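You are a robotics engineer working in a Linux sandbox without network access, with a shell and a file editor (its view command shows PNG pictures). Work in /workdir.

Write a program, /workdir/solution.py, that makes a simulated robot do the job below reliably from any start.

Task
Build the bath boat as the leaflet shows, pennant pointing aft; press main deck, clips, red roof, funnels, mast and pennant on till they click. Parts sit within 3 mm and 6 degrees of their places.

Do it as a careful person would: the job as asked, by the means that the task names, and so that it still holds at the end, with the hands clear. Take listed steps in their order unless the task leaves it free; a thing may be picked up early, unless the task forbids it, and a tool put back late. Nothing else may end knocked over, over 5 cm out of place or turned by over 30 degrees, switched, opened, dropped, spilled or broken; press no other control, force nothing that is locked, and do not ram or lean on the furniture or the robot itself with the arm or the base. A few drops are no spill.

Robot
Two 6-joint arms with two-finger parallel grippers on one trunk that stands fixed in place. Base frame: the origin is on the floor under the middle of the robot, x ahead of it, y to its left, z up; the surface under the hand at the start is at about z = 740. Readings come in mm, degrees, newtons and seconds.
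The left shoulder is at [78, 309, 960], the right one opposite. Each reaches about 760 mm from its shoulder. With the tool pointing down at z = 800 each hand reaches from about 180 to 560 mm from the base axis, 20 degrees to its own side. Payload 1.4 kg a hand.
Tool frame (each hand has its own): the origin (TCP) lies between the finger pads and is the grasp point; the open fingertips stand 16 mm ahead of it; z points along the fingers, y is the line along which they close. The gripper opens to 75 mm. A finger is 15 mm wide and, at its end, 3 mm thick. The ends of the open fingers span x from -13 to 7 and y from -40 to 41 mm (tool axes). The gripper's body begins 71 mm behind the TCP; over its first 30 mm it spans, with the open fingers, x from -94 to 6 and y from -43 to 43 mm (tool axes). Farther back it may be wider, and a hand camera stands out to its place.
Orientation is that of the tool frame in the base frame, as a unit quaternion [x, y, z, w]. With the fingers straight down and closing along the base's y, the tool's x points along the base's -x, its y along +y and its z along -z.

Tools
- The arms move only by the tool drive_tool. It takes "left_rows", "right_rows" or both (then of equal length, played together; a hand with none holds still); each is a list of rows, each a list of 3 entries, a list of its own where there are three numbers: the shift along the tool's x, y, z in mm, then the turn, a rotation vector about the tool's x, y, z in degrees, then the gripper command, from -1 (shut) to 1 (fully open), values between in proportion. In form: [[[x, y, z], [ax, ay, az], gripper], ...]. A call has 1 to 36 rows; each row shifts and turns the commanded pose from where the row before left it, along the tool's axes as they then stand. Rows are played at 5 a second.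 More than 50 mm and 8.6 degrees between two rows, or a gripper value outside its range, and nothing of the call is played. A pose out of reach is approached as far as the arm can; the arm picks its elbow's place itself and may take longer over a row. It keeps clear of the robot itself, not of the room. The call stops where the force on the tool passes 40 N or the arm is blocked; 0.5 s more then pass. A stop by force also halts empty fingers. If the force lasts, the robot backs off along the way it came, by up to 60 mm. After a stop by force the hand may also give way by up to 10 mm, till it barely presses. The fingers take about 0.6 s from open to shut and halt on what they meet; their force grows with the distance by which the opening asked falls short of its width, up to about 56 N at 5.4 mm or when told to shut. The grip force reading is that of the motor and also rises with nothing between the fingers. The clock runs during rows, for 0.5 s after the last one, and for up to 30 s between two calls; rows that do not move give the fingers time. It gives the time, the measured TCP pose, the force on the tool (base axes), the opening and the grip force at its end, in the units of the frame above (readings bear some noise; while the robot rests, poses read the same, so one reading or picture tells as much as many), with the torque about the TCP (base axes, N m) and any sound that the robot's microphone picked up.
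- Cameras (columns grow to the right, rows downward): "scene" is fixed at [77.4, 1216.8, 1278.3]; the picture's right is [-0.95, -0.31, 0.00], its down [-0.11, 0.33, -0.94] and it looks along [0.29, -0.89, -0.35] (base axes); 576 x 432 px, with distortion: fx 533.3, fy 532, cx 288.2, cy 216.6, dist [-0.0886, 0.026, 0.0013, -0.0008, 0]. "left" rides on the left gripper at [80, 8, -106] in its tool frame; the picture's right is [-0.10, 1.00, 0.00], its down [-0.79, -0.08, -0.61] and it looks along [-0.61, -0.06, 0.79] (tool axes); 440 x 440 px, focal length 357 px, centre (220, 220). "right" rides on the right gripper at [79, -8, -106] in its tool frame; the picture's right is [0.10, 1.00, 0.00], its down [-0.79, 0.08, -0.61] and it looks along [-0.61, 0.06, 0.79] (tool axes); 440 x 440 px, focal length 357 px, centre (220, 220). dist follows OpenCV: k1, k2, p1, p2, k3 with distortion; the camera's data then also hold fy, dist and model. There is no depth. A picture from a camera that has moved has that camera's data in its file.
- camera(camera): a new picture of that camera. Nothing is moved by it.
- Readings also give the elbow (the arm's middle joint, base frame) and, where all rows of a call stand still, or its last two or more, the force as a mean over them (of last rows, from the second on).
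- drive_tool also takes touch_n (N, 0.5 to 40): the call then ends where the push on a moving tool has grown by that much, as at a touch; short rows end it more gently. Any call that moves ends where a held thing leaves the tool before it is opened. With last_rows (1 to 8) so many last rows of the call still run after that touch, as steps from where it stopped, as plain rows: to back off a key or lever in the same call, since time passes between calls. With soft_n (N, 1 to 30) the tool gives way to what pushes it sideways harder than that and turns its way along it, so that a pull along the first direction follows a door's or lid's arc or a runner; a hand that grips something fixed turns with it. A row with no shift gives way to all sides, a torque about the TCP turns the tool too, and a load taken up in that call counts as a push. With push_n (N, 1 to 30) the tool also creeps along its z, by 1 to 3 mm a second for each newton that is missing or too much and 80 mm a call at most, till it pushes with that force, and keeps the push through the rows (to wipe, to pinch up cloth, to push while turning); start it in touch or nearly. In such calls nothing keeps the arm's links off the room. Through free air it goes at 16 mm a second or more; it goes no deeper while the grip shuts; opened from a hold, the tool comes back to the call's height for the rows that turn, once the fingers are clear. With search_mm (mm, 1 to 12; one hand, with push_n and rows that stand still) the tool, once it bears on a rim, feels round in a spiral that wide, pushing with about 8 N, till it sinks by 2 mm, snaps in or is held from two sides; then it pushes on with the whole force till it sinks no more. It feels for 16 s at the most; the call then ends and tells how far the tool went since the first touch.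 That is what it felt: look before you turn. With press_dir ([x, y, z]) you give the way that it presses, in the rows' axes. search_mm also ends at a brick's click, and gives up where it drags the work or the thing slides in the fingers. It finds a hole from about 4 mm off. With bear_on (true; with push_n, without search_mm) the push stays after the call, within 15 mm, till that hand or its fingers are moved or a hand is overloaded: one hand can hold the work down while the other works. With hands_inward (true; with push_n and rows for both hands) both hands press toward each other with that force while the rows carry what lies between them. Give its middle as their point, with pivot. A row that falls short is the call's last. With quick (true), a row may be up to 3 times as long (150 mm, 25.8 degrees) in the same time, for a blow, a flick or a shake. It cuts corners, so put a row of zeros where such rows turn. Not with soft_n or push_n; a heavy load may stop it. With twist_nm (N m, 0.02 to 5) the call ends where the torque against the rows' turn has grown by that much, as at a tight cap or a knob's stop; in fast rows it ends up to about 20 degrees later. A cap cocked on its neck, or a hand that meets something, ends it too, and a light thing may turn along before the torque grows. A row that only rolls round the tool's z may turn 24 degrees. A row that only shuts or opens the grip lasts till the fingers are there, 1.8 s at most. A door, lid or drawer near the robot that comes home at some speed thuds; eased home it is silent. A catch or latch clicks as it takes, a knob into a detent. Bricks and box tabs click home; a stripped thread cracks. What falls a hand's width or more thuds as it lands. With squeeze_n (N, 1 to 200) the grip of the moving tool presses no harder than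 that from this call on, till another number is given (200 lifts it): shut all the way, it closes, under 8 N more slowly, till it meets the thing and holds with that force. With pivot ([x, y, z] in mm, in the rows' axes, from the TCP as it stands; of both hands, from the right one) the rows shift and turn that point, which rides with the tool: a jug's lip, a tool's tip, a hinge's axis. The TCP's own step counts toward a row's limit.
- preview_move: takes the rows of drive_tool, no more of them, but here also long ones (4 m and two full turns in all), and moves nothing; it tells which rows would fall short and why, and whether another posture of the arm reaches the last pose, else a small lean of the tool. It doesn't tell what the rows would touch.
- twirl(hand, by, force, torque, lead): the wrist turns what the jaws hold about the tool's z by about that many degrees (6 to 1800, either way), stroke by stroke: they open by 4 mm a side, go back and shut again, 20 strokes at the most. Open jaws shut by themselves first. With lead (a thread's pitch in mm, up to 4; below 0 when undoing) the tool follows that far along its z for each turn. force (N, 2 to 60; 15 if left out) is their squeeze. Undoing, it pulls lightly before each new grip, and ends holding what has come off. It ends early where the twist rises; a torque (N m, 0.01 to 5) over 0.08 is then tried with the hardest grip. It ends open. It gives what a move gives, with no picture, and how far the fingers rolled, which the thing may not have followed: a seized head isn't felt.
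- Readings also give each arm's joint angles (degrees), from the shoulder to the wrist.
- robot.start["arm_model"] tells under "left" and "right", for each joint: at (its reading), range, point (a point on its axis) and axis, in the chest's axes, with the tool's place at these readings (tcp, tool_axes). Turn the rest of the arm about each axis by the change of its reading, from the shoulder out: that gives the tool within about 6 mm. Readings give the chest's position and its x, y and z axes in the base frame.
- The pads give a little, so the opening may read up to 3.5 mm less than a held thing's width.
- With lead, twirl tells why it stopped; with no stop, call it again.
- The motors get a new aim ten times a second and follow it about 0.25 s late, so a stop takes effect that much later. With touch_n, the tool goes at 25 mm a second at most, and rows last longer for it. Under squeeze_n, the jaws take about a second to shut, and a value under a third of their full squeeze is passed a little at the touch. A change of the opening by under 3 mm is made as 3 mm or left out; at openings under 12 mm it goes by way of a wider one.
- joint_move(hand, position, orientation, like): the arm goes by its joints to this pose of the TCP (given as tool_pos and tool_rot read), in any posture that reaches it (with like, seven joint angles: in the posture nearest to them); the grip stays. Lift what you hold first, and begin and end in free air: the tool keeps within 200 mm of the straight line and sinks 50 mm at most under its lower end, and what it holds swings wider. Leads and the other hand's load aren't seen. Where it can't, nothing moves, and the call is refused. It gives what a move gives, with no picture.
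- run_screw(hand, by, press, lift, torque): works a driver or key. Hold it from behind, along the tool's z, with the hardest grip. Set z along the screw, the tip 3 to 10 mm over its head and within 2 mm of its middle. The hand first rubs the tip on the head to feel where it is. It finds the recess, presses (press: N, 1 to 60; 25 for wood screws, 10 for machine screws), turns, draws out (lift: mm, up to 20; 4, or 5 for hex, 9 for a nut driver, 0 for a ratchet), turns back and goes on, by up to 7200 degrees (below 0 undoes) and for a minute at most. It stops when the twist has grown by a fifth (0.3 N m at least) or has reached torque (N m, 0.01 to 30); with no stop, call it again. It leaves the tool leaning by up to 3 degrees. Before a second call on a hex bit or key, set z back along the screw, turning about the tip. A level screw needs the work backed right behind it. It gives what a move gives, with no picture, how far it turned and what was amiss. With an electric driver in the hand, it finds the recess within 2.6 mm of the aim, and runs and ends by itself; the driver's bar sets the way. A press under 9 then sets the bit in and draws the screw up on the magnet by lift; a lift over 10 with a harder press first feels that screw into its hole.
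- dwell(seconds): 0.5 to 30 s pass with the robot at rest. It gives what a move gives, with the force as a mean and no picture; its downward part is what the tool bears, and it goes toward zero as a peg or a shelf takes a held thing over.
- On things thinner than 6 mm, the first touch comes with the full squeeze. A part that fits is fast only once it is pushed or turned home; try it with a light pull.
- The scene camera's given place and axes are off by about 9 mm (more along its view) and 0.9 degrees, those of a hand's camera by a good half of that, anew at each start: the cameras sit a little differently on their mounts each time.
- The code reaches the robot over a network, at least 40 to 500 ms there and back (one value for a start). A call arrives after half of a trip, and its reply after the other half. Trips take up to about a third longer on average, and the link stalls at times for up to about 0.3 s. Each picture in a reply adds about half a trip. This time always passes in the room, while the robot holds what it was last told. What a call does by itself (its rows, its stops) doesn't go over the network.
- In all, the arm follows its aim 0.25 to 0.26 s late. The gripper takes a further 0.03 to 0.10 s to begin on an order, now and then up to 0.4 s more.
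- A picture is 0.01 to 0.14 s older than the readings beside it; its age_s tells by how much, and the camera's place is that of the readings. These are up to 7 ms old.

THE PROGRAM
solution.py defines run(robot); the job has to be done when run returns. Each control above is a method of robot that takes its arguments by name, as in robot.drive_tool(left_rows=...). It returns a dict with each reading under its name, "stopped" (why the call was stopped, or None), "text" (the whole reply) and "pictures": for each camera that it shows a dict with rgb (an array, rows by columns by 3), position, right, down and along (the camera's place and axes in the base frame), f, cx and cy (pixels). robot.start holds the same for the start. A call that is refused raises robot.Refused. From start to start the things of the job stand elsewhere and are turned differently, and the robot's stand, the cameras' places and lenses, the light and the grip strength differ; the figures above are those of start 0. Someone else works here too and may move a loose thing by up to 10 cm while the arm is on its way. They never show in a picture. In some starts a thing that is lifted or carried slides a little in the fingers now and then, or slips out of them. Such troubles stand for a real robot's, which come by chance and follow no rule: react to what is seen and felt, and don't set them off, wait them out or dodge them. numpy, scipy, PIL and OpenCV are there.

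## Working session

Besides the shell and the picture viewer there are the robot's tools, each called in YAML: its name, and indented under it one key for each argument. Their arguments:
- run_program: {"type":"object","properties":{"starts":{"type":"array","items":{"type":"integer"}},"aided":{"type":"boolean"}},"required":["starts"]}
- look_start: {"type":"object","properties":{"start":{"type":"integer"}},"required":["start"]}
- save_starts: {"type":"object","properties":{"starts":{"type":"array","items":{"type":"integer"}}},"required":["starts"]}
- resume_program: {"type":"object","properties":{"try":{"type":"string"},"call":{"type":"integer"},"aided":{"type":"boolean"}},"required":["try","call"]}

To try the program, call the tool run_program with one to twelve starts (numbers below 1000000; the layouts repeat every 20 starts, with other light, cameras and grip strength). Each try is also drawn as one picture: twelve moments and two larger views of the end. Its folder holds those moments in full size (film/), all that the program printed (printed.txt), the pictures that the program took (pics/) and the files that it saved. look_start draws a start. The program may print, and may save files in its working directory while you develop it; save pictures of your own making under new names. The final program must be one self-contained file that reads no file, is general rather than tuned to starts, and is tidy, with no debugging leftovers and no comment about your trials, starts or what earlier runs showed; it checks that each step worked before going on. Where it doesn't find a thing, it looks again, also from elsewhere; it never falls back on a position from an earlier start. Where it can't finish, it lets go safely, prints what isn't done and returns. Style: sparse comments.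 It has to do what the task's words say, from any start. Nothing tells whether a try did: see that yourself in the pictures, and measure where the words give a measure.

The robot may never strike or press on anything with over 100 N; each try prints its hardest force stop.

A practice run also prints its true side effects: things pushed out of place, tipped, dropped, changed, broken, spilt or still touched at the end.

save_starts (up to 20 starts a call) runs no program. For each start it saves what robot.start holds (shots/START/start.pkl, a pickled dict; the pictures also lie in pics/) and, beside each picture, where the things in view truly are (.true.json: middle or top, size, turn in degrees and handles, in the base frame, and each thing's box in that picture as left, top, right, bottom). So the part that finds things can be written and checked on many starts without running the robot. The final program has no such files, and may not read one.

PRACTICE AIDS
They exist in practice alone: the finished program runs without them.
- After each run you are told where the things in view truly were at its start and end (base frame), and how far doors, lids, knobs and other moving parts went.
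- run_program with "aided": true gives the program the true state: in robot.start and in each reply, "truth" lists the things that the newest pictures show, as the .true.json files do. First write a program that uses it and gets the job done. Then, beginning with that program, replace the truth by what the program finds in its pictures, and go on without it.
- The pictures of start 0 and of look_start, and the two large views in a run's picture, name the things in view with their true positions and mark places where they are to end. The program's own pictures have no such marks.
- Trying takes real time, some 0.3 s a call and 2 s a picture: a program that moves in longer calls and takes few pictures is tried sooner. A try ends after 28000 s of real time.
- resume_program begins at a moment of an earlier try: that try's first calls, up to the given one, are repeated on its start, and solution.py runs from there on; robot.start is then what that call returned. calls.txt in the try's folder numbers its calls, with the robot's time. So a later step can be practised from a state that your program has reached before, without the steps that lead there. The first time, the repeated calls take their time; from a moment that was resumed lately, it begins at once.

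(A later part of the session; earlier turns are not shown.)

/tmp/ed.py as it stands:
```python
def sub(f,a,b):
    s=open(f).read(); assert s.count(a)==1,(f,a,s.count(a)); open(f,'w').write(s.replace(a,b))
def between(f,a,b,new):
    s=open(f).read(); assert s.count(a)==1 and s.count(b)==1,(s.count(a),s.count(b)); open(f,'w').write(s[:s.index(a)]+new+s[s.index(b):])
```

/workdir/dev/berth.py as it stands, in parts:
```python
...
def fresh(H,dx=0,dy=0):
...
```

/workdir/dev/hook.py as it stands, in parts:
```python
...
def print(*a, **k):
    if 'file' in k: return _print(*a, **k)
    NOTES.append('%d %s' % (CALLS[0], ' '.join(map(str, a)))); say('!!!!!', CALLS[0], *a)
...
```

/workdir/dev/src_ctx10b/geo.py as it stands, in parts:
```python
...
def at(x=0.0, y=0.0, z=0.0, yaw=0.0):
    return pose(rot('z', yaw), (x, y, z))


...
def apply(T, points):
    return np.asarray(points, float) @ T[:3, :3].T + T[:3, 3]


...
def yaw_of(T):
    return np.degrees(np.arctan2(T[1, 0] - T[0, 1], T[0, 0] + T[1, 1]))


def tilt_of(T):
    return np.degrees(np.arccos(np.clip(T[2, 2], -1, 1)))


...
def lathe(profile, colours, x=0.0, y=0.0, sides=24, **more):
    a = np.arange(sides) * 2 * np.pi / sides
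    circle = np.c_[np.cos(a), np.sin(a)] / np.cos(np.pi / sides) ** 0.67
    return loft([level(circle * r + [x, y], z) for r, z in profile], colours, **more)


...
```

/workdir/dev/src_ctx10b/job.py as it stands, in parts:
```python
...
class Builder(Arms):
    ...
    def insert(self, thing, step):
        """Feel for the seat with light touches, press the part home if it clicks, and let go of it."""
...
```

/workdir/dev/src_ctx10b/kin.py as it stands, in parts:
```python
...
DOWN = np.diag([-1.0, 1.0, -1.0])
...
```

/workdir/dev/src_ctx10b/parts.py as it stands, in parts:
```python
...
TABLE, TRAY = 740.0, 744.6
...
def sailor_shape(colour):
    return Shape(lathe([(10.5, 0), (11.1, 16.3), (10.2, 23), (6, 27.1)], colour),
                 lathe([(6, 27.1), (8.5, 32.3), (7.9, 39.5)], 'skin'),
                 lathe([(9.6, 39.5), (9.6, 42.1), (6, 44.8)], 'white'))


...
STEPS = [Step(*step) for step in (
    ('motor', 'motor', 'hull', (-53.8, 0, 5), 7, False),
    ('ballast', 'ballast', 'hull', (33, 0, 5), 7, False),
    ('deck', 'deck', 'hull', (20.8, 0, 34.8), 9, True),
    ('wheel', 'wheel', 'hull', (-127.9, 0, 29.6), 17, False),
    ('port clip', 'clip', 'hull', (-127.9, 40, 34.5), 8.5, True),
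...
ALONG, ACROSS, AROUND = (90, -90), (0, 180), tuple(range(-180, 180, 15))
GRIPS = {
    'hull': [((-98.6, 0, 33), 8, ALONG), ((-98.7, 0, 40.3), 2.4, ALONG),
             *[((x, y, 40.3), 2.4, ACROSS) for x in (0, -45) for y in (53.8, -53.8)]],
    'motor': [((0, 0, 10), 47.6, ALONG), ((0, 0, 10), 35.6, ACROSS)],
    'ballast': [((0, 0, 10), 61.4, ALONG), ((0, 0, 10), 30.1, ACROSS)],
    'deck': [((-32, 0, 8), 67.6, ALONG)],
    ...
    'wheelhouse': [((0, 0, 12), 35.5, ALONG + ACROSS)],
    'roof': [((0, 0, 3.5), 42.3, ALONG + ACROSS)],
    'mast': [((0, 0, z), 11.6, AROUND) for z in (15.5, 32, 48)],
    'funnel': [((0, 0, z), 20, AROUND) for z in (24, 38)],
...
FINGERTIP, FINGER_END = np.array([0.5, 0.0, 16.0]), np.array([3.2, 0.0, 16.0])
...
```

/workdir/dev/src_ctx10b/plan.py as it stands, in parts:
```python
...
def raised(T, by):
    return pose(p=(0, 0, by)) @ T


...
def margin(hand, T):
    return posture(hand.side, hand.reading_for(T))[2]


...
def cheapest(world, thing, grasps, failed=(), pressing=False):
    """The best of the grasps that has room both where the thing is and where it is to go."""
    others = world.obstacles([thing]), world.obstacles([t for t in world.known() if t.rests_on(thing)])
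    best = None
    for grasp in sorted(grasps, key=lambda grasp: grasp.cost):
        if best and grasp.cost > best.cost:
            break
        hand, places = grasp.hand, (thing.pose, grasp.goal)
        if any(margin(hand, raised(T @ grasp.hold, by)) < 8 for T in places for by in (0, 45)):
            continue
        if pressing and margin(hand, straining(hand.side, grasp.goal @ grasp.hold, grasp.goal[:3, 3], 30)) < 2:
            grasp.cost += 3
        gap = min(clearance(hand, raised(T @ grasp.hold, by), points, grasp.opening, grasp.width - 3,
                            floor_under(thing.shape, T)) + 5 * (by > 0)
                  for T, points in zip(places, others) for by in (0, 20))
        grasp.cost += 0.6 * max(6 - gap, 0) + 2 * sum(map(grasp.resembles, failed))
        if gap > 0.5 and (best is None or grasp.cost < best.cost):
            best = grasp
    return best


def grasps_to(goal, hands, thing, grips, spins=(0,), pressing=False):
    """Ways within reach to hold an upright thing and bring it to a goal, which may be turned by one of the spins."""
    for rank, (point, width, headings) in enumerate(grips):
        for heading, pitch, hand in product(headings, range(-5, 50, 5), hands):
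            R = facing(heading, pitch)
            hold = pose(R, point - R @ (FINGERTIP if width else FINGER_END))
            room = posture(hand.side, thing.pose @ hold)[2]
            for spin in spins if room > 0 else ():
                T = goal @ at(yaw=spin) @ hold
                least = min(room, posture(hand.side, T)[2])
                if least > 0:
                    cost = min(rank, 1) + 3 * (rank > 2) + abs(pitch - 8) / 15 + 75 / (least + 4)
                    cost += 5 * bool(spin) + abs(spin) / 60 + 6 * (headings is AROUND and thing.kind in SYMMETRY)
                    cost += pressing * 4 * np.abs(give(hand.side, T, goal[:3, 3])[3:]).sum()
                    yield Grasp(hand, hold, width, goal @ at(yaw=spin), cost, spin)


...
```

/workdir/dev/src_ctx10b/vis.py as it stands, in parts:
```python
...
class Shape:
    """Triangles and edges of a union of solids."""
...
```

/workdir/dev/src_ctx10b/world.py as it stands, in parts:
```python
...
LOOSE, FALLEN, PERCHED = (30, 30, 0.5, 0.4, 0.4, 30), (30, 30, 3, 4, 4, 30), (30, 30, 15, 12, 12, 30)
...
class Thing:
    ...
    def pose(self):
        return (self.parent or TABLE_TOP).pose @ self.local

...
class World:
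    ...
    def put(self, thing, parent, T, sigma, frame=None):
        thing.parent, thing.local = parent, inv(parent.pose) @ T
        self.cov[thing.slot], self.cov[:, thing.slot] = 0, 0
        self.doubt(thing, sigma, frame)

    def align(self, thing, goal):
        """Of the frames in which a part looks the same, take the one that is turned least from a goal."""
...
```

```bash
cd /workdir; sed -n 290,570p src/job.py
```

```text
        off = untwist(inv(BERTH) @ hull.pose)
        if norm(off[:2] / [45, 28]) < 1 and abs(off[5]) < 10:
            return
        self.unsteady()
        grasp = self.choose(hull, grasps_to(BERTH, [h for h in self.hands if not self.load(h)], hull, GRIPS['hull']))
        hand = grasp.hand
        self.grip(hull, grasp)
        held = inv(hull.pose) @ hand.pose
        self.drive(hand, [raised(T @ held, 1) for T in (hull.pose, BERTH)], step=15, rest=1)
        T = hand.pose @ inv(held)
        world.put(hull, TABLE_TOP, at(*T[:2, 3], TABLE, yaw_of(T)), (5, 5, 0.3, 0.2, 0.2, 3))
        self.let_go(hand, grasp)
        self.hover(hand, hull.pose @ held)
        self.watch(hand, hull)
        if gap_between(BERTH, hull.pose) > 25:
            raise Mishap('the hull is not at its berth')

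    def bear_on(self, hand, thing, point, R, depth):
        """Bring the shut fingertips down on a point of the boat: the pose at which they touch."""
        def tool(lift):
            return raised(pose(R, apply(thing.pose, point) - R @ FINGER_END), lift)

        self.hover(hand, tool(0))
        self.watch(hand, self.world.hull)
        self.drive(hand, [tool(10)], SHUT, step=15, rest=2)
        self.watch(hand, self.world.hull)
        self.settle(hand, tool(5), tolerance=0.9)
        self.drive(hand, [tool(-depth)], step=4, rest=2, touching=True)
        return tool(0)

    def steady(self, hand):
        """Hold the bow down, so that pressing on the stern's forks does not tip the boat."""
        if hand is not self.steadying:
            self.bear_on(hand, self.named['deck'], (65, 0, 4.3), facing(0, 5), 8)
            self.steadying = hand

    def make_room(self, hand, step):
        (self.steady if step.kind == 'clip' else self.park)(self.other(hand))

    def take(self, thing, grasp):
        world, hand = self.world, grasp.hand
        self.grip(thing, grasp)
        if thing.kind == 'wheel' and not thing.handled:
            world.stands = apply(at(*thing.pose[:3, 3], yaw_of(thing.pose)), CRADLE.skin)
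        local, point = inv(hand.pose) @ thing.pose, apply(grasp.hold, FINGERTIP)
        R = Rotation.align_vectors([[0, 1, 0]], [local[:3, :3] @ grasp.hold[:3, 1]])[0].as_matrix() @ local[:3, :3]
        world.put(thing, hand, hand.pose @ pose(R, apply(local, point) * [1, 0, 1] - R @ point),
                  (0.5, 0.3, 0.5, 0.8, 1.0, 0.8), hand.pose @ at(*FINGERTIP))
        self.grasp, thing.placed, thing.handled = grasp, False, True
        self.drive(hand, [raised(hand.pose, 30)], step=12)
        self.look(hand)

    def way_to_fetch(self, thing, step):
        """A grasp that serves to fit a part; where it lies badly for that, one that serves to lay it down better."""
        goal, spots, grips = self.place_for(step), free_spots(self.world, thing), GRIPS[thing.kind]
        spins = (0,) if step.kind in SYMMETRY or 'sailor' in step.kind else (0, 30, -30, 60, -60)
        if tilt_of(thing.pose) > 45 and thing.kind in TURNING_GRIPS:
            plans = [grasps_to_turn(spots, self.hands, thing)]
        else:
            self.world.align(thing, goal)
            plans = [grasps_to(goal, self.hands, thing, grips, spins, step.clicks)]
            plans += [grasps_to(thing.shape.laid(rot('z', yaw_of(goal)), spot), self.hands, thing,
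                                grips + SHIFTING_GRIPS.get(thing.kind, []), (0, 60, -60))
                      for spot in spots if self.troubles and norm(spot - thing.centre) > 50]
        grasp = self.choose(thing, *plans, pressing=step.clicks)
        grasp.stopover = norm((grasp.goal - goal)[:3, 3]) > 1
        return grasp

    def fetch(self, thing, step):
        thing.fallen |= thing.parent is TABLE_TOP and self.troubles % 2 and (thing.handled or self.troubles > 2)
        for _ in range(6):
            if not isinstance(thing.parent, Hand):
                self.find(thing)
                self.take(thing, self.way_to_fetch(thing, step))
            if not self.grasp.stopover:
                return
            self.set_down(thing)
        raise Mishap(f'the {thing.kind} keeps lying badly')

    def set_down(self, thing):
        hand, shape = thing.parent, thing.shape
        places = [shape.laid(rot('z', yaw), spot) for spot in free_spots(self.world, thing) for yaw in (-90, 90, -45, -135)]
        place = self.grasp.goal if self.grasp.stopover else max(
            places, key=lambda T: min(margin(hand, T @ inv(thing.local)), 20))
        self.park(self.other(hand))
        self.hover(hand, place @ inv(thing.local))
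        self.look(hand)
        self.drive(hand, [raised(place, 18) @ inv(thing.local)], step=15)
        self.look(hand)
        for lift in range(12, -12, -3):
            if self.push(hand) < 7:
                self.drive(hand, [raised(place, lift) @ inv(thing.local)], step=3, rest=2, touching=True)
        self.world.put(thing, TABLE_TOP, place, FALLEN)
        thing.fallen, thing.trust, thing.laid_up = True, 1.0, place[:3, 2]
        self.let_go(hand, self.grasp)

    def insert(self, thing, step):
        """Feel for the seat with light touches, press the part home if it clicks, and let go of it."""
        world, hand, spin = self.world, thing.parent, at(yaw=self.grasp.spin)

        def tool(lift):
            return raised(self.place_for(step) @ spin, lift) @ inv(thing.local)

        def height():
            return thing.pose[2, 3] - self.place_for(step)[2, 3]

        def check():
            if thing not in self.watch(hand, world.hull) or margin(hand, tool(0)) < 2:
                self.set_down(thing)
                raise Mishap(f'the {step.name} is not held as it should be')

        def lean_on(seated):
            self.drive(hand, [raised(seated, -3)], step=4, rest=2, touching=True)
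            self.look(hand)
            return seated

        def centre():
            """Slide a clip along its slot to the middle, where it can click."""
            for tries_left in (2, 1, 0):
                self.settle(hand, tool(2.6), thing.local[:3, 3], 0.7)
                seated = lean_on(raised(hand.pose, -height()))
                if self.clicked or not tries_left or -0.6 < (inv(self.place_for(step)) @ thing.pose)[1, 3] < 1.3:
                    return seated
                self.drive(hand, [raised(seated, 4)], step=3, rest=1)

        self.make_room(hand, step)
        self.hover(hand, tool(step.depth))
        check()
        if height() > step.depth + 40:
            self.drive(hand, [tool(step.depth + 20)], step=20)
            check()
        # The wheel has end play, so a clip goes down outboard of it.
        aside = pose(p=world.hull.pose[:3, 1] * 2.5 * np.sign(step.place[1]) * (step.kind == 'clip'))
        probe, lags = max(step.depth - 6, -3), []
        self.drive(hand, [aside @ tool(step.depth + 4.5)], step=10)
        self.clicked = False
        for _ in range(14):
            check()
            shift = aside @ pose(p=next_try(thing.pose[:3, 3] - (hand.pose @ hand.mount)[:3, 3], lags))
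            self.settle(hand, shift @ tool(step.depth + 2.2), thing.local[:3, 3], 0.5)
            seated, idle = raised(hand.pose, -height()), self.push(hand)
            self.drive(hand, [raised(seated, probe)], step=3, rest=2, touching=True)
            lags.append(step.depth - height() - SPRING * (self.push(hand) - idle))
            if self.clicked or lags[-1] > 3:
                seated = centre() if step.kind == 'clip' and not self.clicked else lean_on(seated)
                if self.clicked or height() < min(step.depth - 2, 4.5 if step.clicks else 2.5):
                    break
            self.drive(hand, [shift @ tool(step.depth + 7)], step=5)
        else:
            self.set_down(thing)
            raise Mishap(f'the {step.name} does not go in')
        if step.clicks:
            self.press(hand, seated, self.place_for(step)[:3, 3], 6.5 if step.kind in SHOULDERED else 3.2)
        self.play(hand, [raised(hand.read, SPRING * self.push(hand) - 0.7)], step=5, rest=1, touching=True)
        world.put(thing, self.named[step.base], self.place_for(step), (0.7, 0.7, 1, 0.7, 0.7, 1))
        thing.placed = True
        world.doubt(world.hull, (1.5, 1.5, 0, 0, 0, 1))
        self.let_go(hand, self.grasp)
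        self.hover(hand, seated)

    def press(self, hand, seated, point, slide):
        """Push harder and harder till it clicks or slides, aiming so that the soft wrist keeps its place."""
        def tip():
            return apply(hand.read, FINGERTIP) + SPRING * self.push(hand) * UP

        read, first, sideways = hand.reading_for(seated), tip(), np.zeros(3)
        point = apply(read @ inv(seated), point)
        for force in range(10, 54, 4):
            if self.clicked or self.push(hand) > 33 or tip()[2] < first[2] - slide:
                break
            sideways = np.clip(sideways + [0.22, 0.22, 0] * (first - tip()), -2, 2)
            aims = [straining(hand.side, read, point, force, share, sideways) for share in (0.7, 0.35, 0)]
            aim = next((T for T in aims if posture(hand.side, T)[2] > 1), aims[-1])
            if not self.play(hand, [aim], step=4, rest=2, touching=True):
                break

    def tamp(self, thing, step):
        """Press on the top of a part that slid in the fingers before it clicked."""
        top = thing.shape.V[:, 2].max()
        spots = [(np.array([x, y / 2, top]), 0, AROUND) for (x, y, _), _, _ in GRIPS[thing.kind][:3]]
        hands = [self.grasp.hand] if step.kind == 'clip' else self.hands
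        way = cheapest(self.world, thing, grasps_to(thing.pose, hands, thing, spots, pressing=True), pressing=True)
        if way is None:
            raise Mishap(f'there is no way to press on the {step.name}')
        hand = way.hand
        self.make_room(hand, step)
        T = self.bear_on(hand, thing, apply(way.hold, FINGER_END), (thing.pose @ way.hold)[:3, :3], 3)
        self.press(hand, T, apply(T, FINGER_END), 4)
        self.drive(hand, [raised(T, 3), raised(T, 40)], step=8)
        self.world.doubt(thing, (0.5, 0.5, 1, 0.7, 0.7, 1))
        self.world.doubt(self.world.hull, (1.5, 1.5, 0, 0, 0, 1))
        self.hover(hand, T)
        return hand

    def sits(self, thing, step, slack=1.0):
        T = inv(self.place_for(step)) @ thing.pose
        turn = wrap(yaw_of(T), SYMMETRY.get(step.kind, 1))
        tilt = np.degrees(abs(T[2, 1])) if step.kind == 'wheel' else tilt_of(T)
        return max(norm(apply(T, thing.shape.centre) - thing.shape.centre) / 2.8, np.hypot(turn, tilt) / 5) < slack

    def inspect(self, thing, step, hand, slack=1.0):
        """Whether a part sits at its place; where the first picture leaves doubt, it is seen from other sides."""
        sightings = thing in self.look(hand, [thing])
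        for looker, turn in (hand, 0), (self.other(hand), 0), (hand, 35), (self.other(hand), -35):
            if sightings > 2 or sightings and self.sits(thing, step, slack):
                break
            sightings += thing in self.peer(looker, thing.centre, 200, turn, [thing])
        if not sightings:
            self.lose(thing, 'is not on the boat')
        return self.sits(thing, step, slack)

    def fit_part(self, step):
        self.berth()
        spare = [thing for thing in self.world.things if thing.kind == step.kind and thing not in self.named.values()]
        thing = max(spare, key=lambda thing: (isinstance(thing.parent, (Hand, Thing)), thing.trust))
        self.fetch(thing, step)
        hand = thing.parent
        self.insert(thing, step)
        if step.clicks and not self.clicked and self.inspect(thing, step, hand, 2):
            hand = self.tamp(thing, step)
        if step.clicks and self.clicked:
            self.look(hand)
        elif not self.inspect(thing, step, hand, 1 if self.troubles < 2 else 1.4) or step.clicks:
            raise Mishap(f'the {step.name} is not home')
        self.named[step.name] = thing

    def persist(self, action, *arguments):
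        self.tried = []
        for self.troubles in range(7):
            try:
                action(*arguments)
                return True
            except (Mishap, np.linalg.LinAlgError) as mishap:
                print('Trouble:', mishap)
                self.unsteady()
        return False

    def survey(self):
        for side, spots in SURVEY.items():
            for spot in spots:
                self.peer(self.world.hands[side], spot)

    def clear_hands(self):
        for hand in self.hands:
            if self.load(hand):
                self.set_down(self.load(hand))
            self.park(hand)

    def review(self):
        """Look the boat over; a loose part that has left its place counts as not fitted."""
        loose = [step for step in STEPS if step.kind in LOOSE_ON_TOP and step.name in self.named]
        views = [self.peer(hand, self.world.hull.centre + 30 * UP, 240) for hand in self.hands]
        for step in loose:
            thing = self.named.pop(step.name)
            seen = any(thing in view for view in views)
            if seen and self.sits(thing, step) or self.inspect(thing, step, self.nearest(thing.centre)):
                self.named[step.name] = thing

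    def assemble(self):
        for _ in range(3):
            if not all(step.name in self.named or self.persist(self.fit_part, step) for step in STEPS):
                break
            self.persist(self.review)
            if len(self.named) > len(STEPS):
                break
        self.persist(self.clear_hands)
        undone = [step.name for step in STEPS if step.name not in self.named]
        print('Not fitted: ' + ', '.join(undone) if undone else 'The boat is built.')

    def build(self):
        for hand in self.hands:
            self.persist(self.calibrate, hand)
        self.persist(self.survey)
        self.assemble()


def run(robot):
    Builder(robot).build()
```

```bash
cd /workdir; cat dev/refine.py; cat dev/td.py; cat dev/plan_all.py; cat dev/mk.py
```

```text
"""refine.py kind run... : fits the numeric literals of one shape in src/parts.py to logged looks (prints suggestions)"""
import sys; sys.path.insert(0,'/workdir/src'); sys.path.insert(0,'/workdir/dev')
import pickle,glob,ast,re
from dbg import *
import parts
kind=sys.argv[1]; runs=[a for a in sys.argv[2:] if '=' not in a]; opt=dict(a.split('=') for a in sys.argv[2:] if '=' in a)
src=open('/workdir/src/parts.py').read(); tree=ast.parse(src)
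D=next(n for n in tree.body if isinstance(n,ast.Assign) and getattr(n.targets[0],'id','')=='SHAPES').value
expr=next(v for k,v in zip(D.keys,D.values) if k.value==kind)
fn=next((n for n in tree.body if isinstance(n,ast.FunctionDef) and isinstance(expr,ast.Call) and getattr(expr.func,'id','')==n.name),None)
node=fn or expr
lits=[n for n in ast.walk(node) if isinstance(n,ast.Constant) and type(n.value) in (int,float) and n.value!=0]
lits.sort(key=lambda n:(n.lineno,n.col_offset))
def build():
    ns=dict(vars(parts))
    if fn: exec(compile(ast.fix_missing_locations(ast.Module([fn],[])),'x','exec'),ns)
    return eval(compile(ast.Expression(expr),'x','eval'),ns)
S0=build(); groups={}
for n in lits:
    v=n.value; n.value=v+0.01
    try:
        S=build(); ok=S.V.shape==S0.V.shape and (np.abs(S.V-S0.V).max()<0.025 and np.abs(S.V-S0.V).max()>0.002 or np.abs(S.bevel-S0.bevel).max()>0)
    except Exception: ok=False
    n.value=v
    if ok: groups.setdefault(v,[]).append(n)
G=list(groups.values()); x0=np.array(list(groups),float); x=x0.copy()
def shape_at(x):
    for g,v in zip(G,x):
        for n in g: n.value=float(v)
    return build()
looks=[]
for r in runs:
    for i,l in enumerate(load_log(r)):
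        if 'C' not in l: continue
        for k,(kd,T) in l['things'].items():
            if 'held' in opt and (k in l.get('held',[]))!=int(opt['held']): continue
            if k not in l.get('seen',{}): continue
            if kd==kind or (kind.endswith('sailor') and kd.endswith('sailor') and 0):
                X=apply(inv(l['C'])@T,S0.skin[::20]); vis=in_frame(project(X))&(X[:,2]>30)
                if vis.mean()>(0.25 if S0.radius>100 else 0.8) and X[vis,2].mean()<float(opt.get('far',260)): looks.append((r,i,l,k))
rng=np.random.default_rng(0); looks=[looks[i] for i in sorted(rng.permutation(len(looks))[:int(opt.get('n',45))])]
views=[]
for r,i,l,k in looks:
    W=World(); h=W.hands[l['side']]; h.read=h.pose=l['C']@inv(l['mount']); h.mount=l['mount']; h.opening=l['opening']; h.warmth=np.full(30000,l['warmth'])
    v=View(W,h,cv2.imdecode(l['rgb'],1)); v.picture.like=v.picture.like.astype(np.float16); scene={'gripper':v.gripper,**{q:(SHAPES[kd],inv(l['C'])@T) for q,(kd,T) in l['things'].items()}}
    views.append([v,scene,k,scene[k][1],scene[k][1],(r,i)])
prior=np.diag(np.array([float(opt.get('p',1.5))]*3+[.7,.7,.7])**2); sig=float(opt.get('sig',1.0))
for it in range(int(opt.get('it',4))):
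    S=shape_at(x); dS=[shape_at(x+0.02*e) for e in np.eye(len(x))]
    Hs=np.eye(len(x))/sig**2; gs=(x0-x)/sig**2; scores=[]; th=Thing(kind,'',0); th.shape=S
    for V in views:
        v,scene,k,T0,_,_=V; th.key=k; f=v.fit([th],T0,prior,scene); V[4]=T=f.T; V.append(f.score) if len(V)==6 else V.__setitem__(6,f.score); V[:]=V[:6]; scores.append(f.score)
        if f.score<0.33: continue
        s=v.edges([th],T,scene); X=apply(T,s['P']); reach=(5,4,3,2,2,2)[it]
        off,st=v.picture.match(s,project(X),reach); w=edge_weight(off,st,reach); w*=min(1,150/len(w))
        Gm=np.c_[s['n'],-(s['n']*X[:,:2]).sum(1)/X[:,2]]*FOCAL/X[:,2:]@T[:3,:3]; t=s['t'][:,None]; e=s['e']
        bev=(s['P']-s['sharp'])/np.maximum(S.bevel[e],1e-6)[:,None]
        Js=np.array([(Gm*(((q.V-S.V)[S.a[e]]*(1-t)+(q.V-S.V)[S.b[e]]*t)+bev*(q.bevel-S.bevel)[e][:,None])).sum(1)/0.02 for q in dS]).T
        Jp=np.c_[Gm,np.radians(np.cross(s['P'],Gm)),s['n'],s['outline']]
        A=Jp.T@(Jp*w[:,None])+np.diag(np.r_[1/np.diag(prior),40,40,12]); B=Js.T@(Jp*w[:,None]); gp=Jp.T@(w*off)+np.r_[untwist(inv(T)@T0)/np.diag(prior),0,0,0]
        Hs+=Js.T@(Js*w[:,None])-B@np.linalg.solve(A,B.T); gs+=Js.T@(w*off)-B@np.linalg.solve(A,gp)
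    x=x+np.linalg.solve(Hs,gs); print('scores',len(scores),np.percentile(scores,[10,50,90]).round(2))
sd=np.sqrt(np.diag(np.linalg.inv(Hs)))
print(kind,'  '.join('%g>%.1f%s'%(a,b,'?' if d>.4 else '') for a,b,d in zip(x0,x,sd)))
order=np.argsort([-np.ptp(np.clip(project(apply(V[4],S.V)),0,440),axis=0).prod() for V in views]); ims=[]
for j in order[np.linspace(0,len(order)*.7,int(opt.get('show',6))).astype(int)]:
    v,scene,k,T0,T,(r,i)=views[j]; uv=439-np.clip(project(apply(T,S.V)),0,439); c=((uv.min(0)+uv.max(0))/2).astype(int); half=int(min(np.ptp(uv,axis=0).max()/2+8,220)); sc=max(1,round(300/half))
    im=draw_scene({**scene,k:(S,T)},(v.picture.image**(1/GAMMA)*255).astype(np.uint8),sc,[k],crop=(c[0],c[1],half)); im=cv2.resize(im,(600,600),interpolation=cv2.INTER_AREA); cv2.putText(im,f'{r} {i} {scores[j]:.2f}',(4,18),0,.6,(255,255,0),2); ims.append(im)
montage(ims,3,opt.get('out','/tmp/m.png'))
if 'write' in opt:
    lines=src.split('\n'); edits=[(n,v) for g,v,d in zip(G,x,sd) if d<=.4 for n in g]
    for n,v in sorted(edits,key=lambda e:(-e[0].lineno,-e[0].col_offset)):
        l=lines[n.lineno-1]; lines[n.lineno-1]=l[:n.col_offset]+'%g'%round(v,1)+l[n.end_col_offset:]
    open('/workdir/src/parts.py','w').write('\n'.join(lines))
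"""td.py RUNS : picture-only depth of a held part in its first looks, against the pose it had when gripped"""
import sys; sys.path.insert(0,'/workdir/src'); sys.path.insert(0,'/workdir/dev')
import glob,collections,os
from dbg import *
np.set_printoptions(precision=1,suppress=True,linewidth=200,sign=' ')
R=collections.defaultdict(list)
for pat in sys.argv[1:]:
  for d in sorted(glob.glob('/workdir/runs/%s*/log.pkl'%pat)):
    d=os.path.dirname(d)
    L=load_log(os.path.basename(d)); prev=[]
    for i,l in enumerate(L):
        if 'C' not in l: continue
        held=l.get('held',[]); new=[k for k in held if k not in prev]; prev=held
        for k in new:
            W=world_before(l); h=W.hands[l['side']]; t=next(t for t in W.things if t.key==k)
            if t.parent is not h or not (os.environ.get('ONLY','') in k): continue
            t.shape=SHAPES[t.kind]
            v=View(W,h,cv2.imdecode(l['rgb'],1)); prior=inv(h.mount)@t.local; S=spread(t.pose,(3,.3,3,1,3,1),h.pose@at(*FINGERTIP))
            f=v.fit([t],prior,S,v.scene()); p=apply(inv(t.local),FINGERTIP); a=apply(prior,p); b=apply(f.T,p); ray=unit(a); up=np.cross([1,0,0],ray)
            R[t.kind].append([(b-a)@ray,(b-a)@up,f.score*100])
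for k,v in R.items():
    v=np.array(v); print('%-14s n%2d along,perp,score %s sd %s'%(k,len(v),np.median(v,0),v.std(0)), v[:12,0])
"""plan_all.py : planner feasibility on the nominal layout with tray shifts"""
import sys; sys.path.insert(0,'/workdir/src'); sys.path.insert(0,'/workdir/dev')
from berth import *
def one(a):
    x,y,yaw,dx,dy=a; W=fresh(at(x,y,TABLE,yaw),dx,dy); named={'hull':W.hull}; out=[]
    for st,t in zip(STEPS,W.things[1:]):
        goal=named[st.base].pose@at(*st.place); spins=(0,) if st.kind in SYMMETRY or 'sailor' in st.kind else (0,30,-30,60,-60)
        W.align(t,goal)
        g=cheapest(W,t,grasps_to(goal,W.hands.values(),t,GRIPS[t.kind],spins,st.clicks),(),st.clicks)
        out.append((st.name,g and (g.cost,min(margin(g.hand,raised(T@g.hold,by)) for T in (t.pose,g.goal) for by in (0,45)),g.spin)))
        W.put(t,named[st.base],goal,LOOSE); named[st.name]=t
    return out
if __name__=='__main__':
    from multiprocessing import Pool
    A=[(list(map(float,a.split(',')))+[0,0])[:5] for a in sys.argv[1:]]
    for a,out in zip(A,Pool(2).map(one,A)):
        print(a,' '.join('%s:%s'%(n.replace('starboard ','s').replace('port ','p')[:5],'%.0f/%.0f%s'%(g[0],g[1],'*'*bool(g[2])) if g else 'NONE') for n,g in out))
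"""mk.py [final] [stop=name] [resume=path] [exp=file] : builds ../solution.py"""
import sys,re
a=dict(x.split('=',1) if '=' in x else (x,1) for x in sys.argv[1:])
mods=['geo','vis','parts','kin','world','plan','job']
out=''
for m in mods:
    s=open(f'/workdir/src/{m}.py').read()
    s=re.sub(r'^from (%s) import \*\n'%'|'.join(mods),'',s,flags=re.M).strip('\n')
    out+=s+'\n\n\n'
out=out.rstrip('\n')+'\n'
if 'final' not in a:
    out+=f"\nSTOP_AT={a.get('stop')!r}\nRESUME={a.get('resume')!r}\nSAVE_WORLD={'save' in a}\n"+open('/workdir/dev/hook.py').read()
    out+='''
import sys as _sys, types as _types
_m = _types.ModuleType('solmod'); _m.__dict__.update(globals()); _sys.modules['solmod'] = _m
for _c in [v for v in list(globals().values()) if isinstance(v, type) and v.__module__ == Builder.__module__]: _c.__module__ = 'solmod'
Frame.__reduce__ = lambda s: 'TABLE_TOP'
Thing.__getstate__ = lambda s: {k: v for k, v in s.__dict__.items() if k != 'shape'}
Thing.__setstate__ = lambda s, d: s.__dict__.update(d, shape=SHAPES[d['kind']])
'''
    if 'exp' in a: out+=open(a['exp']).read()
open('/workdir/solution.py','w').write(out)
compile(out,'solution.py','exec')
```

```bash
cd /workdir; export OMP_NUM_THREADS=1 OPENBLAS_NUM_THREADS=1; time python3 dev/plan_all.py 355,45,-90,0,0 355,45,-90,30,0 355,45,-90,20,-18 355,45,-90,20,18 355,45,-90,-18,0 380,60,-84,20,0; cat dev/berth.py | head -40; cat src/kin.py
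```

```text
[355.0, 45.0, -90.0, 0.0, 0.0] motor:4/45 balla:4/38 deck:5/20 wheel:1/44 pclip:6/34 sclip:6/24 cabin:7/16 sun d:5/21 life :6/13 wheel:6/32 roof:8/33 orang:3/32 green:5/32 blue :5/19 mast:3/37 pfunn:6/33 sfunn:5/30 penna:4/30 pcrow:4/27 scrow:4/33
[355.0, 45.0, -90.0, 30.0, 0.0] motor:4/41 balla:4/37 deck:7/14 wheel:2/40 pclip:6/37 sclip:6/24 cabin:7/15 sun d:6/14 life :12/24* wheel:7/25 roof:NONE orang:3/32 green:5/32 blue :5/19 mast:5/27 pfunn:7/40 sfunn:5/29 penna:4/30 pcrow:4/27 scrow:4/33
[355.0, 45.0, -90.0, 20.0, -18.0] motor:4/43 balla:4/38 deck:6/26 wheel:2/41 pclip:6/28 sclip:6/24 cabin:6/17 sun d:5/27 life :7/8 wheel:7/28 roof:10/12 orang:3/32 green:5/32 blue :5/19 mast:4/37 pfunn:7/28 sfunn:5/39 penna:4/30 pcrow:4/27 scrow:4/33
[355.0, 45.0, -90.0, 20.0, 18.0] motor:4/42 balla:4/38 deck:7/20 wheel:2/42 pclip:6/22 sclip:6/24 cabin:7/15 sun d:6/19 life :7/8 wheel:7/28 roof:9/14 orang:3/32 green:5/32 blue :5/19 mast:4/36 pfunn:7/26 sfunn:5/36 penna:4/30 pcrow:4/27 scrow:4/33
[355.0, 45.0, -90.0, -18.0, 0.0] motor:4/40 balla:4/38 deck:5/38 wheel:1/46 pclip:6/38 sclip:6/24 cabin:7/16 sun d:5/33 life :6/12 wheel:6/27 roof:7/28 orang:3/32 green:5/32 blue :5/19 mast:3/30 pfunn:4/9 sfunn:4/23 penna:4/30 pcrow:4/27 scrow:4/33
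[380.0, 60.0, -84.0, 20.0, 0.0] motor:4/42 balla:4/36 deck:6/23 wheel:2/42 pclip:6/25 sclip:5/31 cabin:7/17 sun d:5/24 life :11/28* wheel:6/34 roof:10/13 orang:4/27 green:6/23 blue :5/21 mast:4/37 pfunn:7/27 sfunn:5/38 penna:5/25 pcrow:5/19 scrow:4/29
"""berth.py x,y,yaw ... : planner costs for all steps on the nominal layout"""
import sys; sys.path.insert(0,'/workdir/src'); sys.path.insert(0,'/workdir/dev')
from plan import *
from t8 import NOM
import time
np.set_printoptions(precision=0,suppress=True,linewidth=200)
def fresh(H,dx=0,dy=0):
    W=World()
    for h in W.hands.values():
        s=1 if h.side=='left' else -1
        h.mount=pose(Rotation.from_matrix(np.c_[[-.1*s,1,0],[-.79,-.08*s,-.61],[-.61,-.06*s,.79]]).as_matrix(),(80,8*s,-106))
    W.put(W.hull,TABLE_TOP,H,LOOSE); W.hull.trust=1
    for k,x,y in NOM:
        t=next(t for t in W.things if t.kind==k and not t.parent); W.put(t,TABLE_TOP,at(x+dx,y+dy,STAND_HEIGHT.get(k,TRAY),-90),LOOSE); t.trust=1
    return W
def one(a):
    x,y,yaw,dx,dy=a; W=fresh(at(x,y,TABLE,yaw),dx,dy); named={'hull':W.hull}; out=[]
    for st,t in zip(STEPS,W.things[1:]):
        goal=named[st.base].pose@at(*st.place); spins=(0,) if st.kind in SYMMETRY or 'sailor' in st.kind else (0,30,-30,60,-60)
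        g=plan_grasp(W,W.hands.values(),t,GRIPS[t.kind],goal,spins,st.clicks)
        out.append((st.name,g and (g.cost,g.hand.side[0],round(180-tilt_of(g.hold)),round(yaw_of((goal@at(yaw=g.spin)@g.hold)[:3,:3]@DOWN)),g.spin,g.gap,min(margin(g.hand,T@g.hold) for T in (t.pose,goal@at(yaw=g.spin))),25*give(g.hand.side,goal@at(yaw=g.spin)@g.hold,goal[:3,3])[3:])))
        W.put(t,named[st.base],goal,LOOSE); named[st.name]=t
    return out
if __name__=='__main__':
    from multiprocessing import Pool
    A=[(list(map(float,a.split(',')))+[0,0])[:5] for a in sys.argv[1:] if a!='v']
    for a,out in zip(A,Pool(2).map(one,A)):
        print(a,'total %.1f'%sum(g[0] if g else 20 for _,g in out),' '.join('%s:%s'%(n.replace('starboard ','s').replace('port ','p')[:5],'%.0f'%g[0] if g else 'NONE') for n,g in out))
        if 'v' in sys.argv:
            for n,g in out: print('   %-17s'%n,g and 'cost %.1f %s pitch %d yaw %d spin %d gap %.1f margin %.0f give %s'%g)
from parts import *

UP = np.array([0.0, 0.0, 1.0])
DOWN = np.diag([-1.0, 1.0, -1.0])
BASES = {'left': np.array([60.0, 300.0, 960.0]), 'right': np.array([60.0, -300.0, 960.0])}
UPPER_ARM, FOREARM = 264.0, 252.3
JOINT_STIFFNESS = np.array([6.0, 7.0, 5.5, 0.2, 0.2, 0.17])  # N m per degree


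def posture(side, T):
    """Axes of the six joints, points on them, and the least margin to a limit (degrees or mm)."""
    base = BASES[side]
    x, _, z = T[:3, :3].T
    wrist = apply(T, [-44, 0, -166.5])
    out = unit((wrist - base) * [1, 1, 0])
    across = np.array([-out[1], out[0], 0])
    link = unit(z - across * (across @ z))
    knuckle, shoulder = wrist - 73.8 * link, base + 20 * out
    span = norm(knuckle - shoulder)
    rise = np.arctan2(knuckle[2] - shoulder[2], (knuckle - shoulder) @ out)
    rise += np.arccos(np.clip((UPPER_ARM ** 2 + span ** 2 - FOREARM ** 2) / (2 * UPPER_ARM * span), -1, 1))
    elbow = shoulder + UPPER_ARM * (np.cos(rise) * out + np.sin(rise) * UP)
    fore = unit(knuckle - elbow)
    sway = (link @ out) * -UP + link[2] * out
    pitch = np.degrees(np.arctan2(fore @ -sway, fore @ link))
    roll = np.degrees(np.arctan2(np.cross(sway, x) @ z, sway @ x))
    off_body = (apply(T, [[80, 0, -106], [0, 0, 0]])[:, ::2] - [[192, 878], [230, 870]]).max(1).min()
    off_other_arm = norm(T[:2, 3] - base[:2] * [1, -1]) - 290
    margin = min(UPPER_ARM + FOREARM - span, span - 200, 88 - abs(pitch - 13.75), 118 - abs(roll),
                 70 - abs(np.degrees(np.arcsin(across @ z))), off_body, off_other_arm)
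    axes = np.array([UP, across, across, across, sway, z])
    return axes, np.array([base, shoulder, elbow, knuckle, wrist, wrist]), margin


def sways(side, T):
    """Whether the arm is stretched so far that it swings on for a second after a move."""
    points = posture(side, T)[1]
    return norm(points[3] - points[1]) > 460


def bent(T, axes, points, degrees):
    turns = Rotation.from_rotvec(axes * degrees[:, None], degrees=True).as_matrix()
    for R, point in zip(turns[::-1], points[::-1]):
        T = pose(R, point - R @ point) @ T
    return T


def give(side, T, point, force=-UP):
    """Degrees by which the joints yield when the hand exerts a force at a point."""
    axes, points, _ = posture(side, T)
    return np.cross(axes, point - points) @ force / 1000 / JOINT_STIFFNESS


def straining(side, T, point, force, share=0.7, sideways=np.zeros(3)):
    """The aim at which a hand that is held at T pushes down at a point; the wrist is given a share of its part."""
    axes, points, _ = posture(side, T)
    down = force * give(side, T, point) * np.repeat([1, share], 3)
    return bent(T, axes, points, down + give(side, T, point, sideways))
real	0m48.081s
user	1m31.954s
sys	0m0.099s
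```

```bash
cd /workdir; export OMP_NUM_THREADS=1 OPENBLAS_NUM_THREADS=1; python3 - <<'E'
import sys; sys.path.insert(0,'/workdir/dev')
from ed import *
sub('plan',"""        if any(margin(hand, raised(T @ grasp.hold, by)) < 8 for T in places for by in (0, 45)):
            continue
""","""        room = min(margin(hand, raised(T @ grasp.hold, by)) for T in places for by in (0, 45))
        if room < 3:
            continue
        grasp.cost += 6 * (room < 8)
""")
sub('plan',"product(headings, range(-5, 50, 5), hands):","product(headings, (*range(-5, 50, 5), 32.5), hands):")
sub('parts',"""    'roof': [((0, 0, 3.5), 42.3, ALONG + ACROSS)],
""","""    'roof': [((0, 0, 3.5), 42.3, ALONG + ACROSS), *[((0, y, 4.5), 42.3, ALONG) for y in (7, -7)],
             *[((x, 0, 4.5), 42.3, ACROSS) for x in (7, -7)]],
""")
E
cat > /tmp/roof.py <<'E'
import sys; sys.path.insert(0,'/workdir/src'); sys.path.insert(0,'/workdir/dev')
from berth import *
for dx,dy in ((0,0),(18,0),(25,0),(30,0),(30,-18),(40,0),(50,0),(60,0)):
    W=fresh(at(355,45,TABLE,-90),dx,dy); named={'hull':W.hull}
    for st,t in zip(STEPS,W.things[1:]):
        goal=named[st.base].pose@at(*st.place)
        if st.name in('roof',):
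            W.align(t,goal)
            g=cheapest(W,t,grasps_to(goal,W.hands.values(),t,GRIPS[t.kind],(0,),st.clicks),(),st.clicks)
            print(dx,dy,g and (round(g.cost,1),g.hand.side,round(180-tilt_of(g.hold),1),apply(g.hold,FINGERTIP),round(yaw_of(g.hold[:3,:3]@DOWN)),[round(margin(g.hand,raised(T@g.hold,by))) for T in (t.pose,g.goal) for by in (0,45)]))
            break
        W.put(t,named[st.base],goal,LOOSE); named[st.name]=t
E
python3 /tmp/roof.py; grep -n "def align" -A22 src/world.py
```

```text
0 0 (np.float64(8.3), 'right', np.float64(30.0), array([0., 0., 4.]), 90, [38, 33, 33, 43])
18 0 (np.float64(8.9), 'right', np.float64(32.5), array([0., 0., 4.]), 90, [31, 26, 30, 44])
25 0 (np.float64(9.4), 'right', np.float64(32.5), array([0., 0., 4.]), 90, [24, 20, 30, 44])
30 0 (np.float64(10.0), 'right', np.float64(32.5), array([0., 0., 4.]), 90, [19, 15, 30, 44])
30 -18 (np.float64(10.2), 'right', np.float64(32.5), array([0., 0., 4.]), 90, [17, 13, 30, 44])
40 0 (np.float64(11.9), 'right', np.float64(35.0), array([0., 7., 4.]), 90, [13, 9, 35, 42])
50 0 None
60 0 None
148:    def align(self, thing, goal):
149-        """Of the frames in which a part looks the same, take the one that is turned least from a goal."""
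150-        twins = [at(yaw=yaw) @ pose(rot('y', roll)) for yaw in range(0, 360, SYMMETRY.get(thing.kind, 90))
151-                 for roll in range(0, 360, 60 if thing.kind == 'wheel' else 360)]
152-        turn = max(twins, key=lambda turn: np.trace(inv(goal) @ thing.pose @ turn))
153-        B, thing.local = adjoint(inv(turn)), thing.local @ turn
154-        self.cov[thing.slot] = B @ self.cov[thing.slot]
155-        self.cov[:, thing.slot] = self.cov[:, thing.slot] @ B.T
156-
157-    def relative(self, thing, other):
158-        """Pose of a thing as seen from a hand or another thing, its lever and its covariance."""
159-        T = inv(other.pose) @ thing.pose
160-        M = thing.lever(self.size) - adjoint(inv(T)) @ other.lever(self.size)
161-        return T, M, M @ self.cov @ M.T + 1e-6 * np.eye(6)
162-
163-    def fuse(self, thing, hand, seen, H):
164-        for _ in range(2):
165-            T, M, S = self.relative(thing, hand)
166-            step = self.cov @ M.T @ np.linalg.solve(S, untwist(inv(T) @ seen))
167-            for item in self.known() + list(self.hands.values()):
168-                item.adjust(step)
169-        gain = M @ self.cov
170-        self.cov = self.cov - gain.T @ np.linalg.solve(np.eye(6) + H @ S, H) @ gain
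```

```bash
cd /workdir; export OMP_NUM_THREADS=1 OPENBLAS_NUM_THREADS=1; R="046_start62 046_start63 046_start64 046_start65 046_start66 046_start67 046_start68 046_start56"; ONLY=sailor python3 dev/td.py 046 ; (python3 dev/refine.py "green sailor" $R n=50 sig=1.5 it=5 out=/tmp/g.png &  python3 dev/refine.py "blue sailor" $R n=50 sig=1.5 it=5 out=/tmp/b.png ; wait)
```

```text
orange sailor  n 9 along,perp,score [-0.1 -0.1 78.7] sd [ 0.6  0.6  2.3] [ 0.1 -0.7  1.2  0.4 -0.1 -0.8 -0.1 -0.1  0.5]
green sailor   n 8 along,perp,score [ 2.3 -1.1 69.8] sd [ 0.8  0.7  4.9] [ 1.3  3.2  2.5  3.5  3.5  2.2  1.8  2. ]
blue sailor    n 8 along,perp,score [ 1.6 -0.9 70.4] sd [ 0.5  0.5  3. ] [ 1.1  2.7  1.7  2.   1.5  2.   1.3  1.3]
scores 50 [0.63 0.72 0.82]
scores 50 [0.71 0.78 0.87]
scores 50 [0.72 0.79 0.86]
scores 50 [0.71 0.79 0.86]
scores 50 [0.73 0.8  0.87]
green sailor 10.5>10.6  11.1>11.0  16.3>16.5?  10.2>10.9  23>19.9  6>6.0  27.1>26.9  8.5>8.3  32.3>30.4  7.9>9.4  39.5>38.9  9.6>9.6  42.1>41.4  44.8>44.5
scores 50 [0.67 0.75 0.81]
scores 50 [0.74 0.81 0.87]
scores 50 [0.73 0.81 0.87]
scores 50 [0.76 0.83 0.89]
scores 50 [0.77 0.84 0.89]
blue sailor 10.5>10.5  11.1>11.1  16.3>16.9?  10.2>10.8  23>20.4  6>6.0  27.1>27.1  8.5>8.3  32.3>30.2  7.9>9.5  39.5>39.0  9.6>9.6  42.1>41.5  44.8>44.6
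```

View /tmp/b.png

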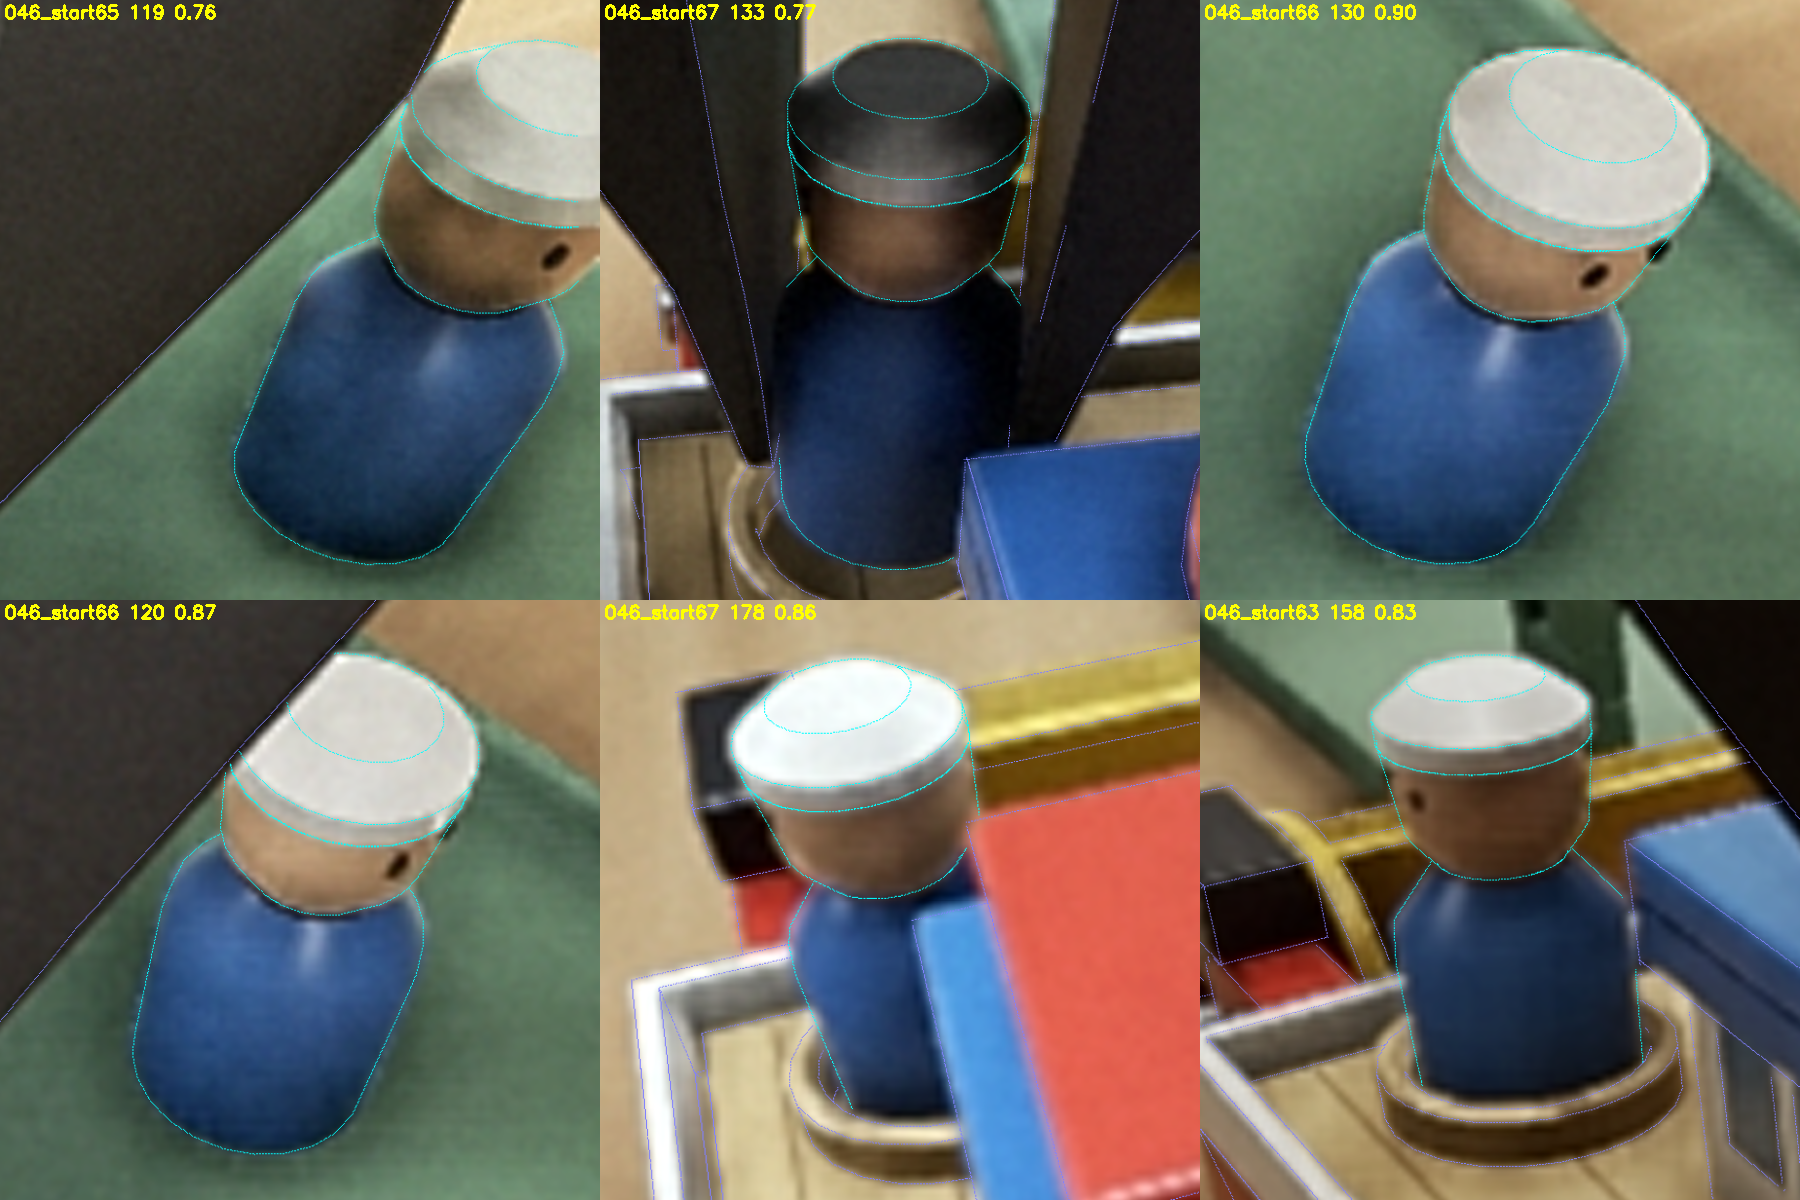

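```bash
cd /workdir; export OMP_NUM_THREADS=1 OPENBLAS_NUM_THREADS=1; python3 - <<'E'
import sys; sys.path.insert(0,'/workdir/dev')
from ed import *
between('parts',"def sailor_shape(colour):","def house_shape",'''def sailor_shape(colour):
    return Shape(lathe([(10.6, 0), (11.1, 17.5), (10.7, 20.4), (6, 27)], colour),
                 lathe([(6, 27), (8.3, 30.3), (9.2, 34.5), (9.3, 39)], 'skin'),
                 lathe([(9.6, 39), (9.6, 41.5), (6.1, 44.5)], 'white'))


''')
E
sed -n 48,60p src/parts.py
R="046_start62 046_start63 046_start64 046_start65 046_start66 046_start67 046_start68 046_start56";  (python3 dev/refine.py "green sailor" $R n=60 sig=1.0 it=5 out=/tmp/g.png &  python3 dev/refine.py "orange sailor" $R n=60 sig=1.0 it=5 out=/tmp/b.png ; wait); ONLY=sailor python3 dev/td.py 046
```

```text
    return Shape(lathe([(10.6, 0), (11.1, 17.5), (10.7, 20.4), (6, 27)], colour),
                 lathe([(6, 27), (8.3, 30.3), (9.2, 34.5), (9.3, 39)], 'skin'),
                 lathe([(9.6, 39), (9.6, 41.5), (6.1, 44.5)], 'white'))


def house_shape(length, width, height, sill, lintel, side_panes, end_panes):
    """Panes are given as their width and the places of their middles."""
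    return Shape(hood(length, width, height, 3.3, height - 3.3, 'white', bevel=0.5),
                 *[box(side_panes[0], 1, sill, lintel, 'glass', x, s * (width / 2 - 0.4))
                   for x in side_panes[1] for s in (1, -1)],
                 *[box(1, end_panes[0], sill, lintel, 'glass', s * (length / 2 - 0.4), y)
                   for y in end_panes[1] for s in (1, -1)])

scores 60 [0.75 0.82 0.88]
scores 60 [0.76 0.84 0.9 ]
scores 60 [0.77 0.84 0.9 ]
scores 60 [0.76 0.85 0.91]
scores 60 [0.76 0.85 0.91]
orange sailor 10.6>10.9  11.1>11.1  17.5>17.3?  10.7>10.9  20.4>20.2  6>5.8  27>26.8?  8.3>8.3  30.3>29.8  9.2>8.9  34.5>34.7?  9.3>9.6  39>38.5  9.6>9.6  41.5>41.1  6.1>6.0  44.5>44.2
scores 60 [0.72 0.78 0.85]
scores 60 [0.73 0.8  0.88]
scores 60 [0.7  0.77 0.84]
scores 60 [0.69 0.77 0.85]
scores 60 [0.69 0.77 0.85]
green sailor 10.6>10.6  11.1>11.0  17.5>17.5?  10.7>11.1  20.4>19.6  6>5.5  27>26.4  8.3>8.1  30.3>29.9  9.2>8.9  34.5>34.4?  9.3>9.6  39>38.9  9.6>9.6  41.5>41.4  6.1>6.0  44.5>44.4
orange sailor  n 9 along,perp,score [ 0.1 -0.5 87.6] sd [ 0.5  0.6  2. ] [ 0.  -0.8  1.   0.6 -0.3 -0.2  0.1  0.1  0.7]
green sailor   n 8 along,perp,score [ 1.6 -1.1 81.7] sd [ 0.8  0.7  4.4] [ 0.9  2.6  1.9  3.3  2.8  1.4  1.3  1.4]
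blue sailor    n 8 along,perp,score [ 1.3 -0.9 83.2] sd [ 0.6  0.5  2.5] [ 0.5  2.6  1.4  1.5  1.1  1.5  0.8  0.7]
```

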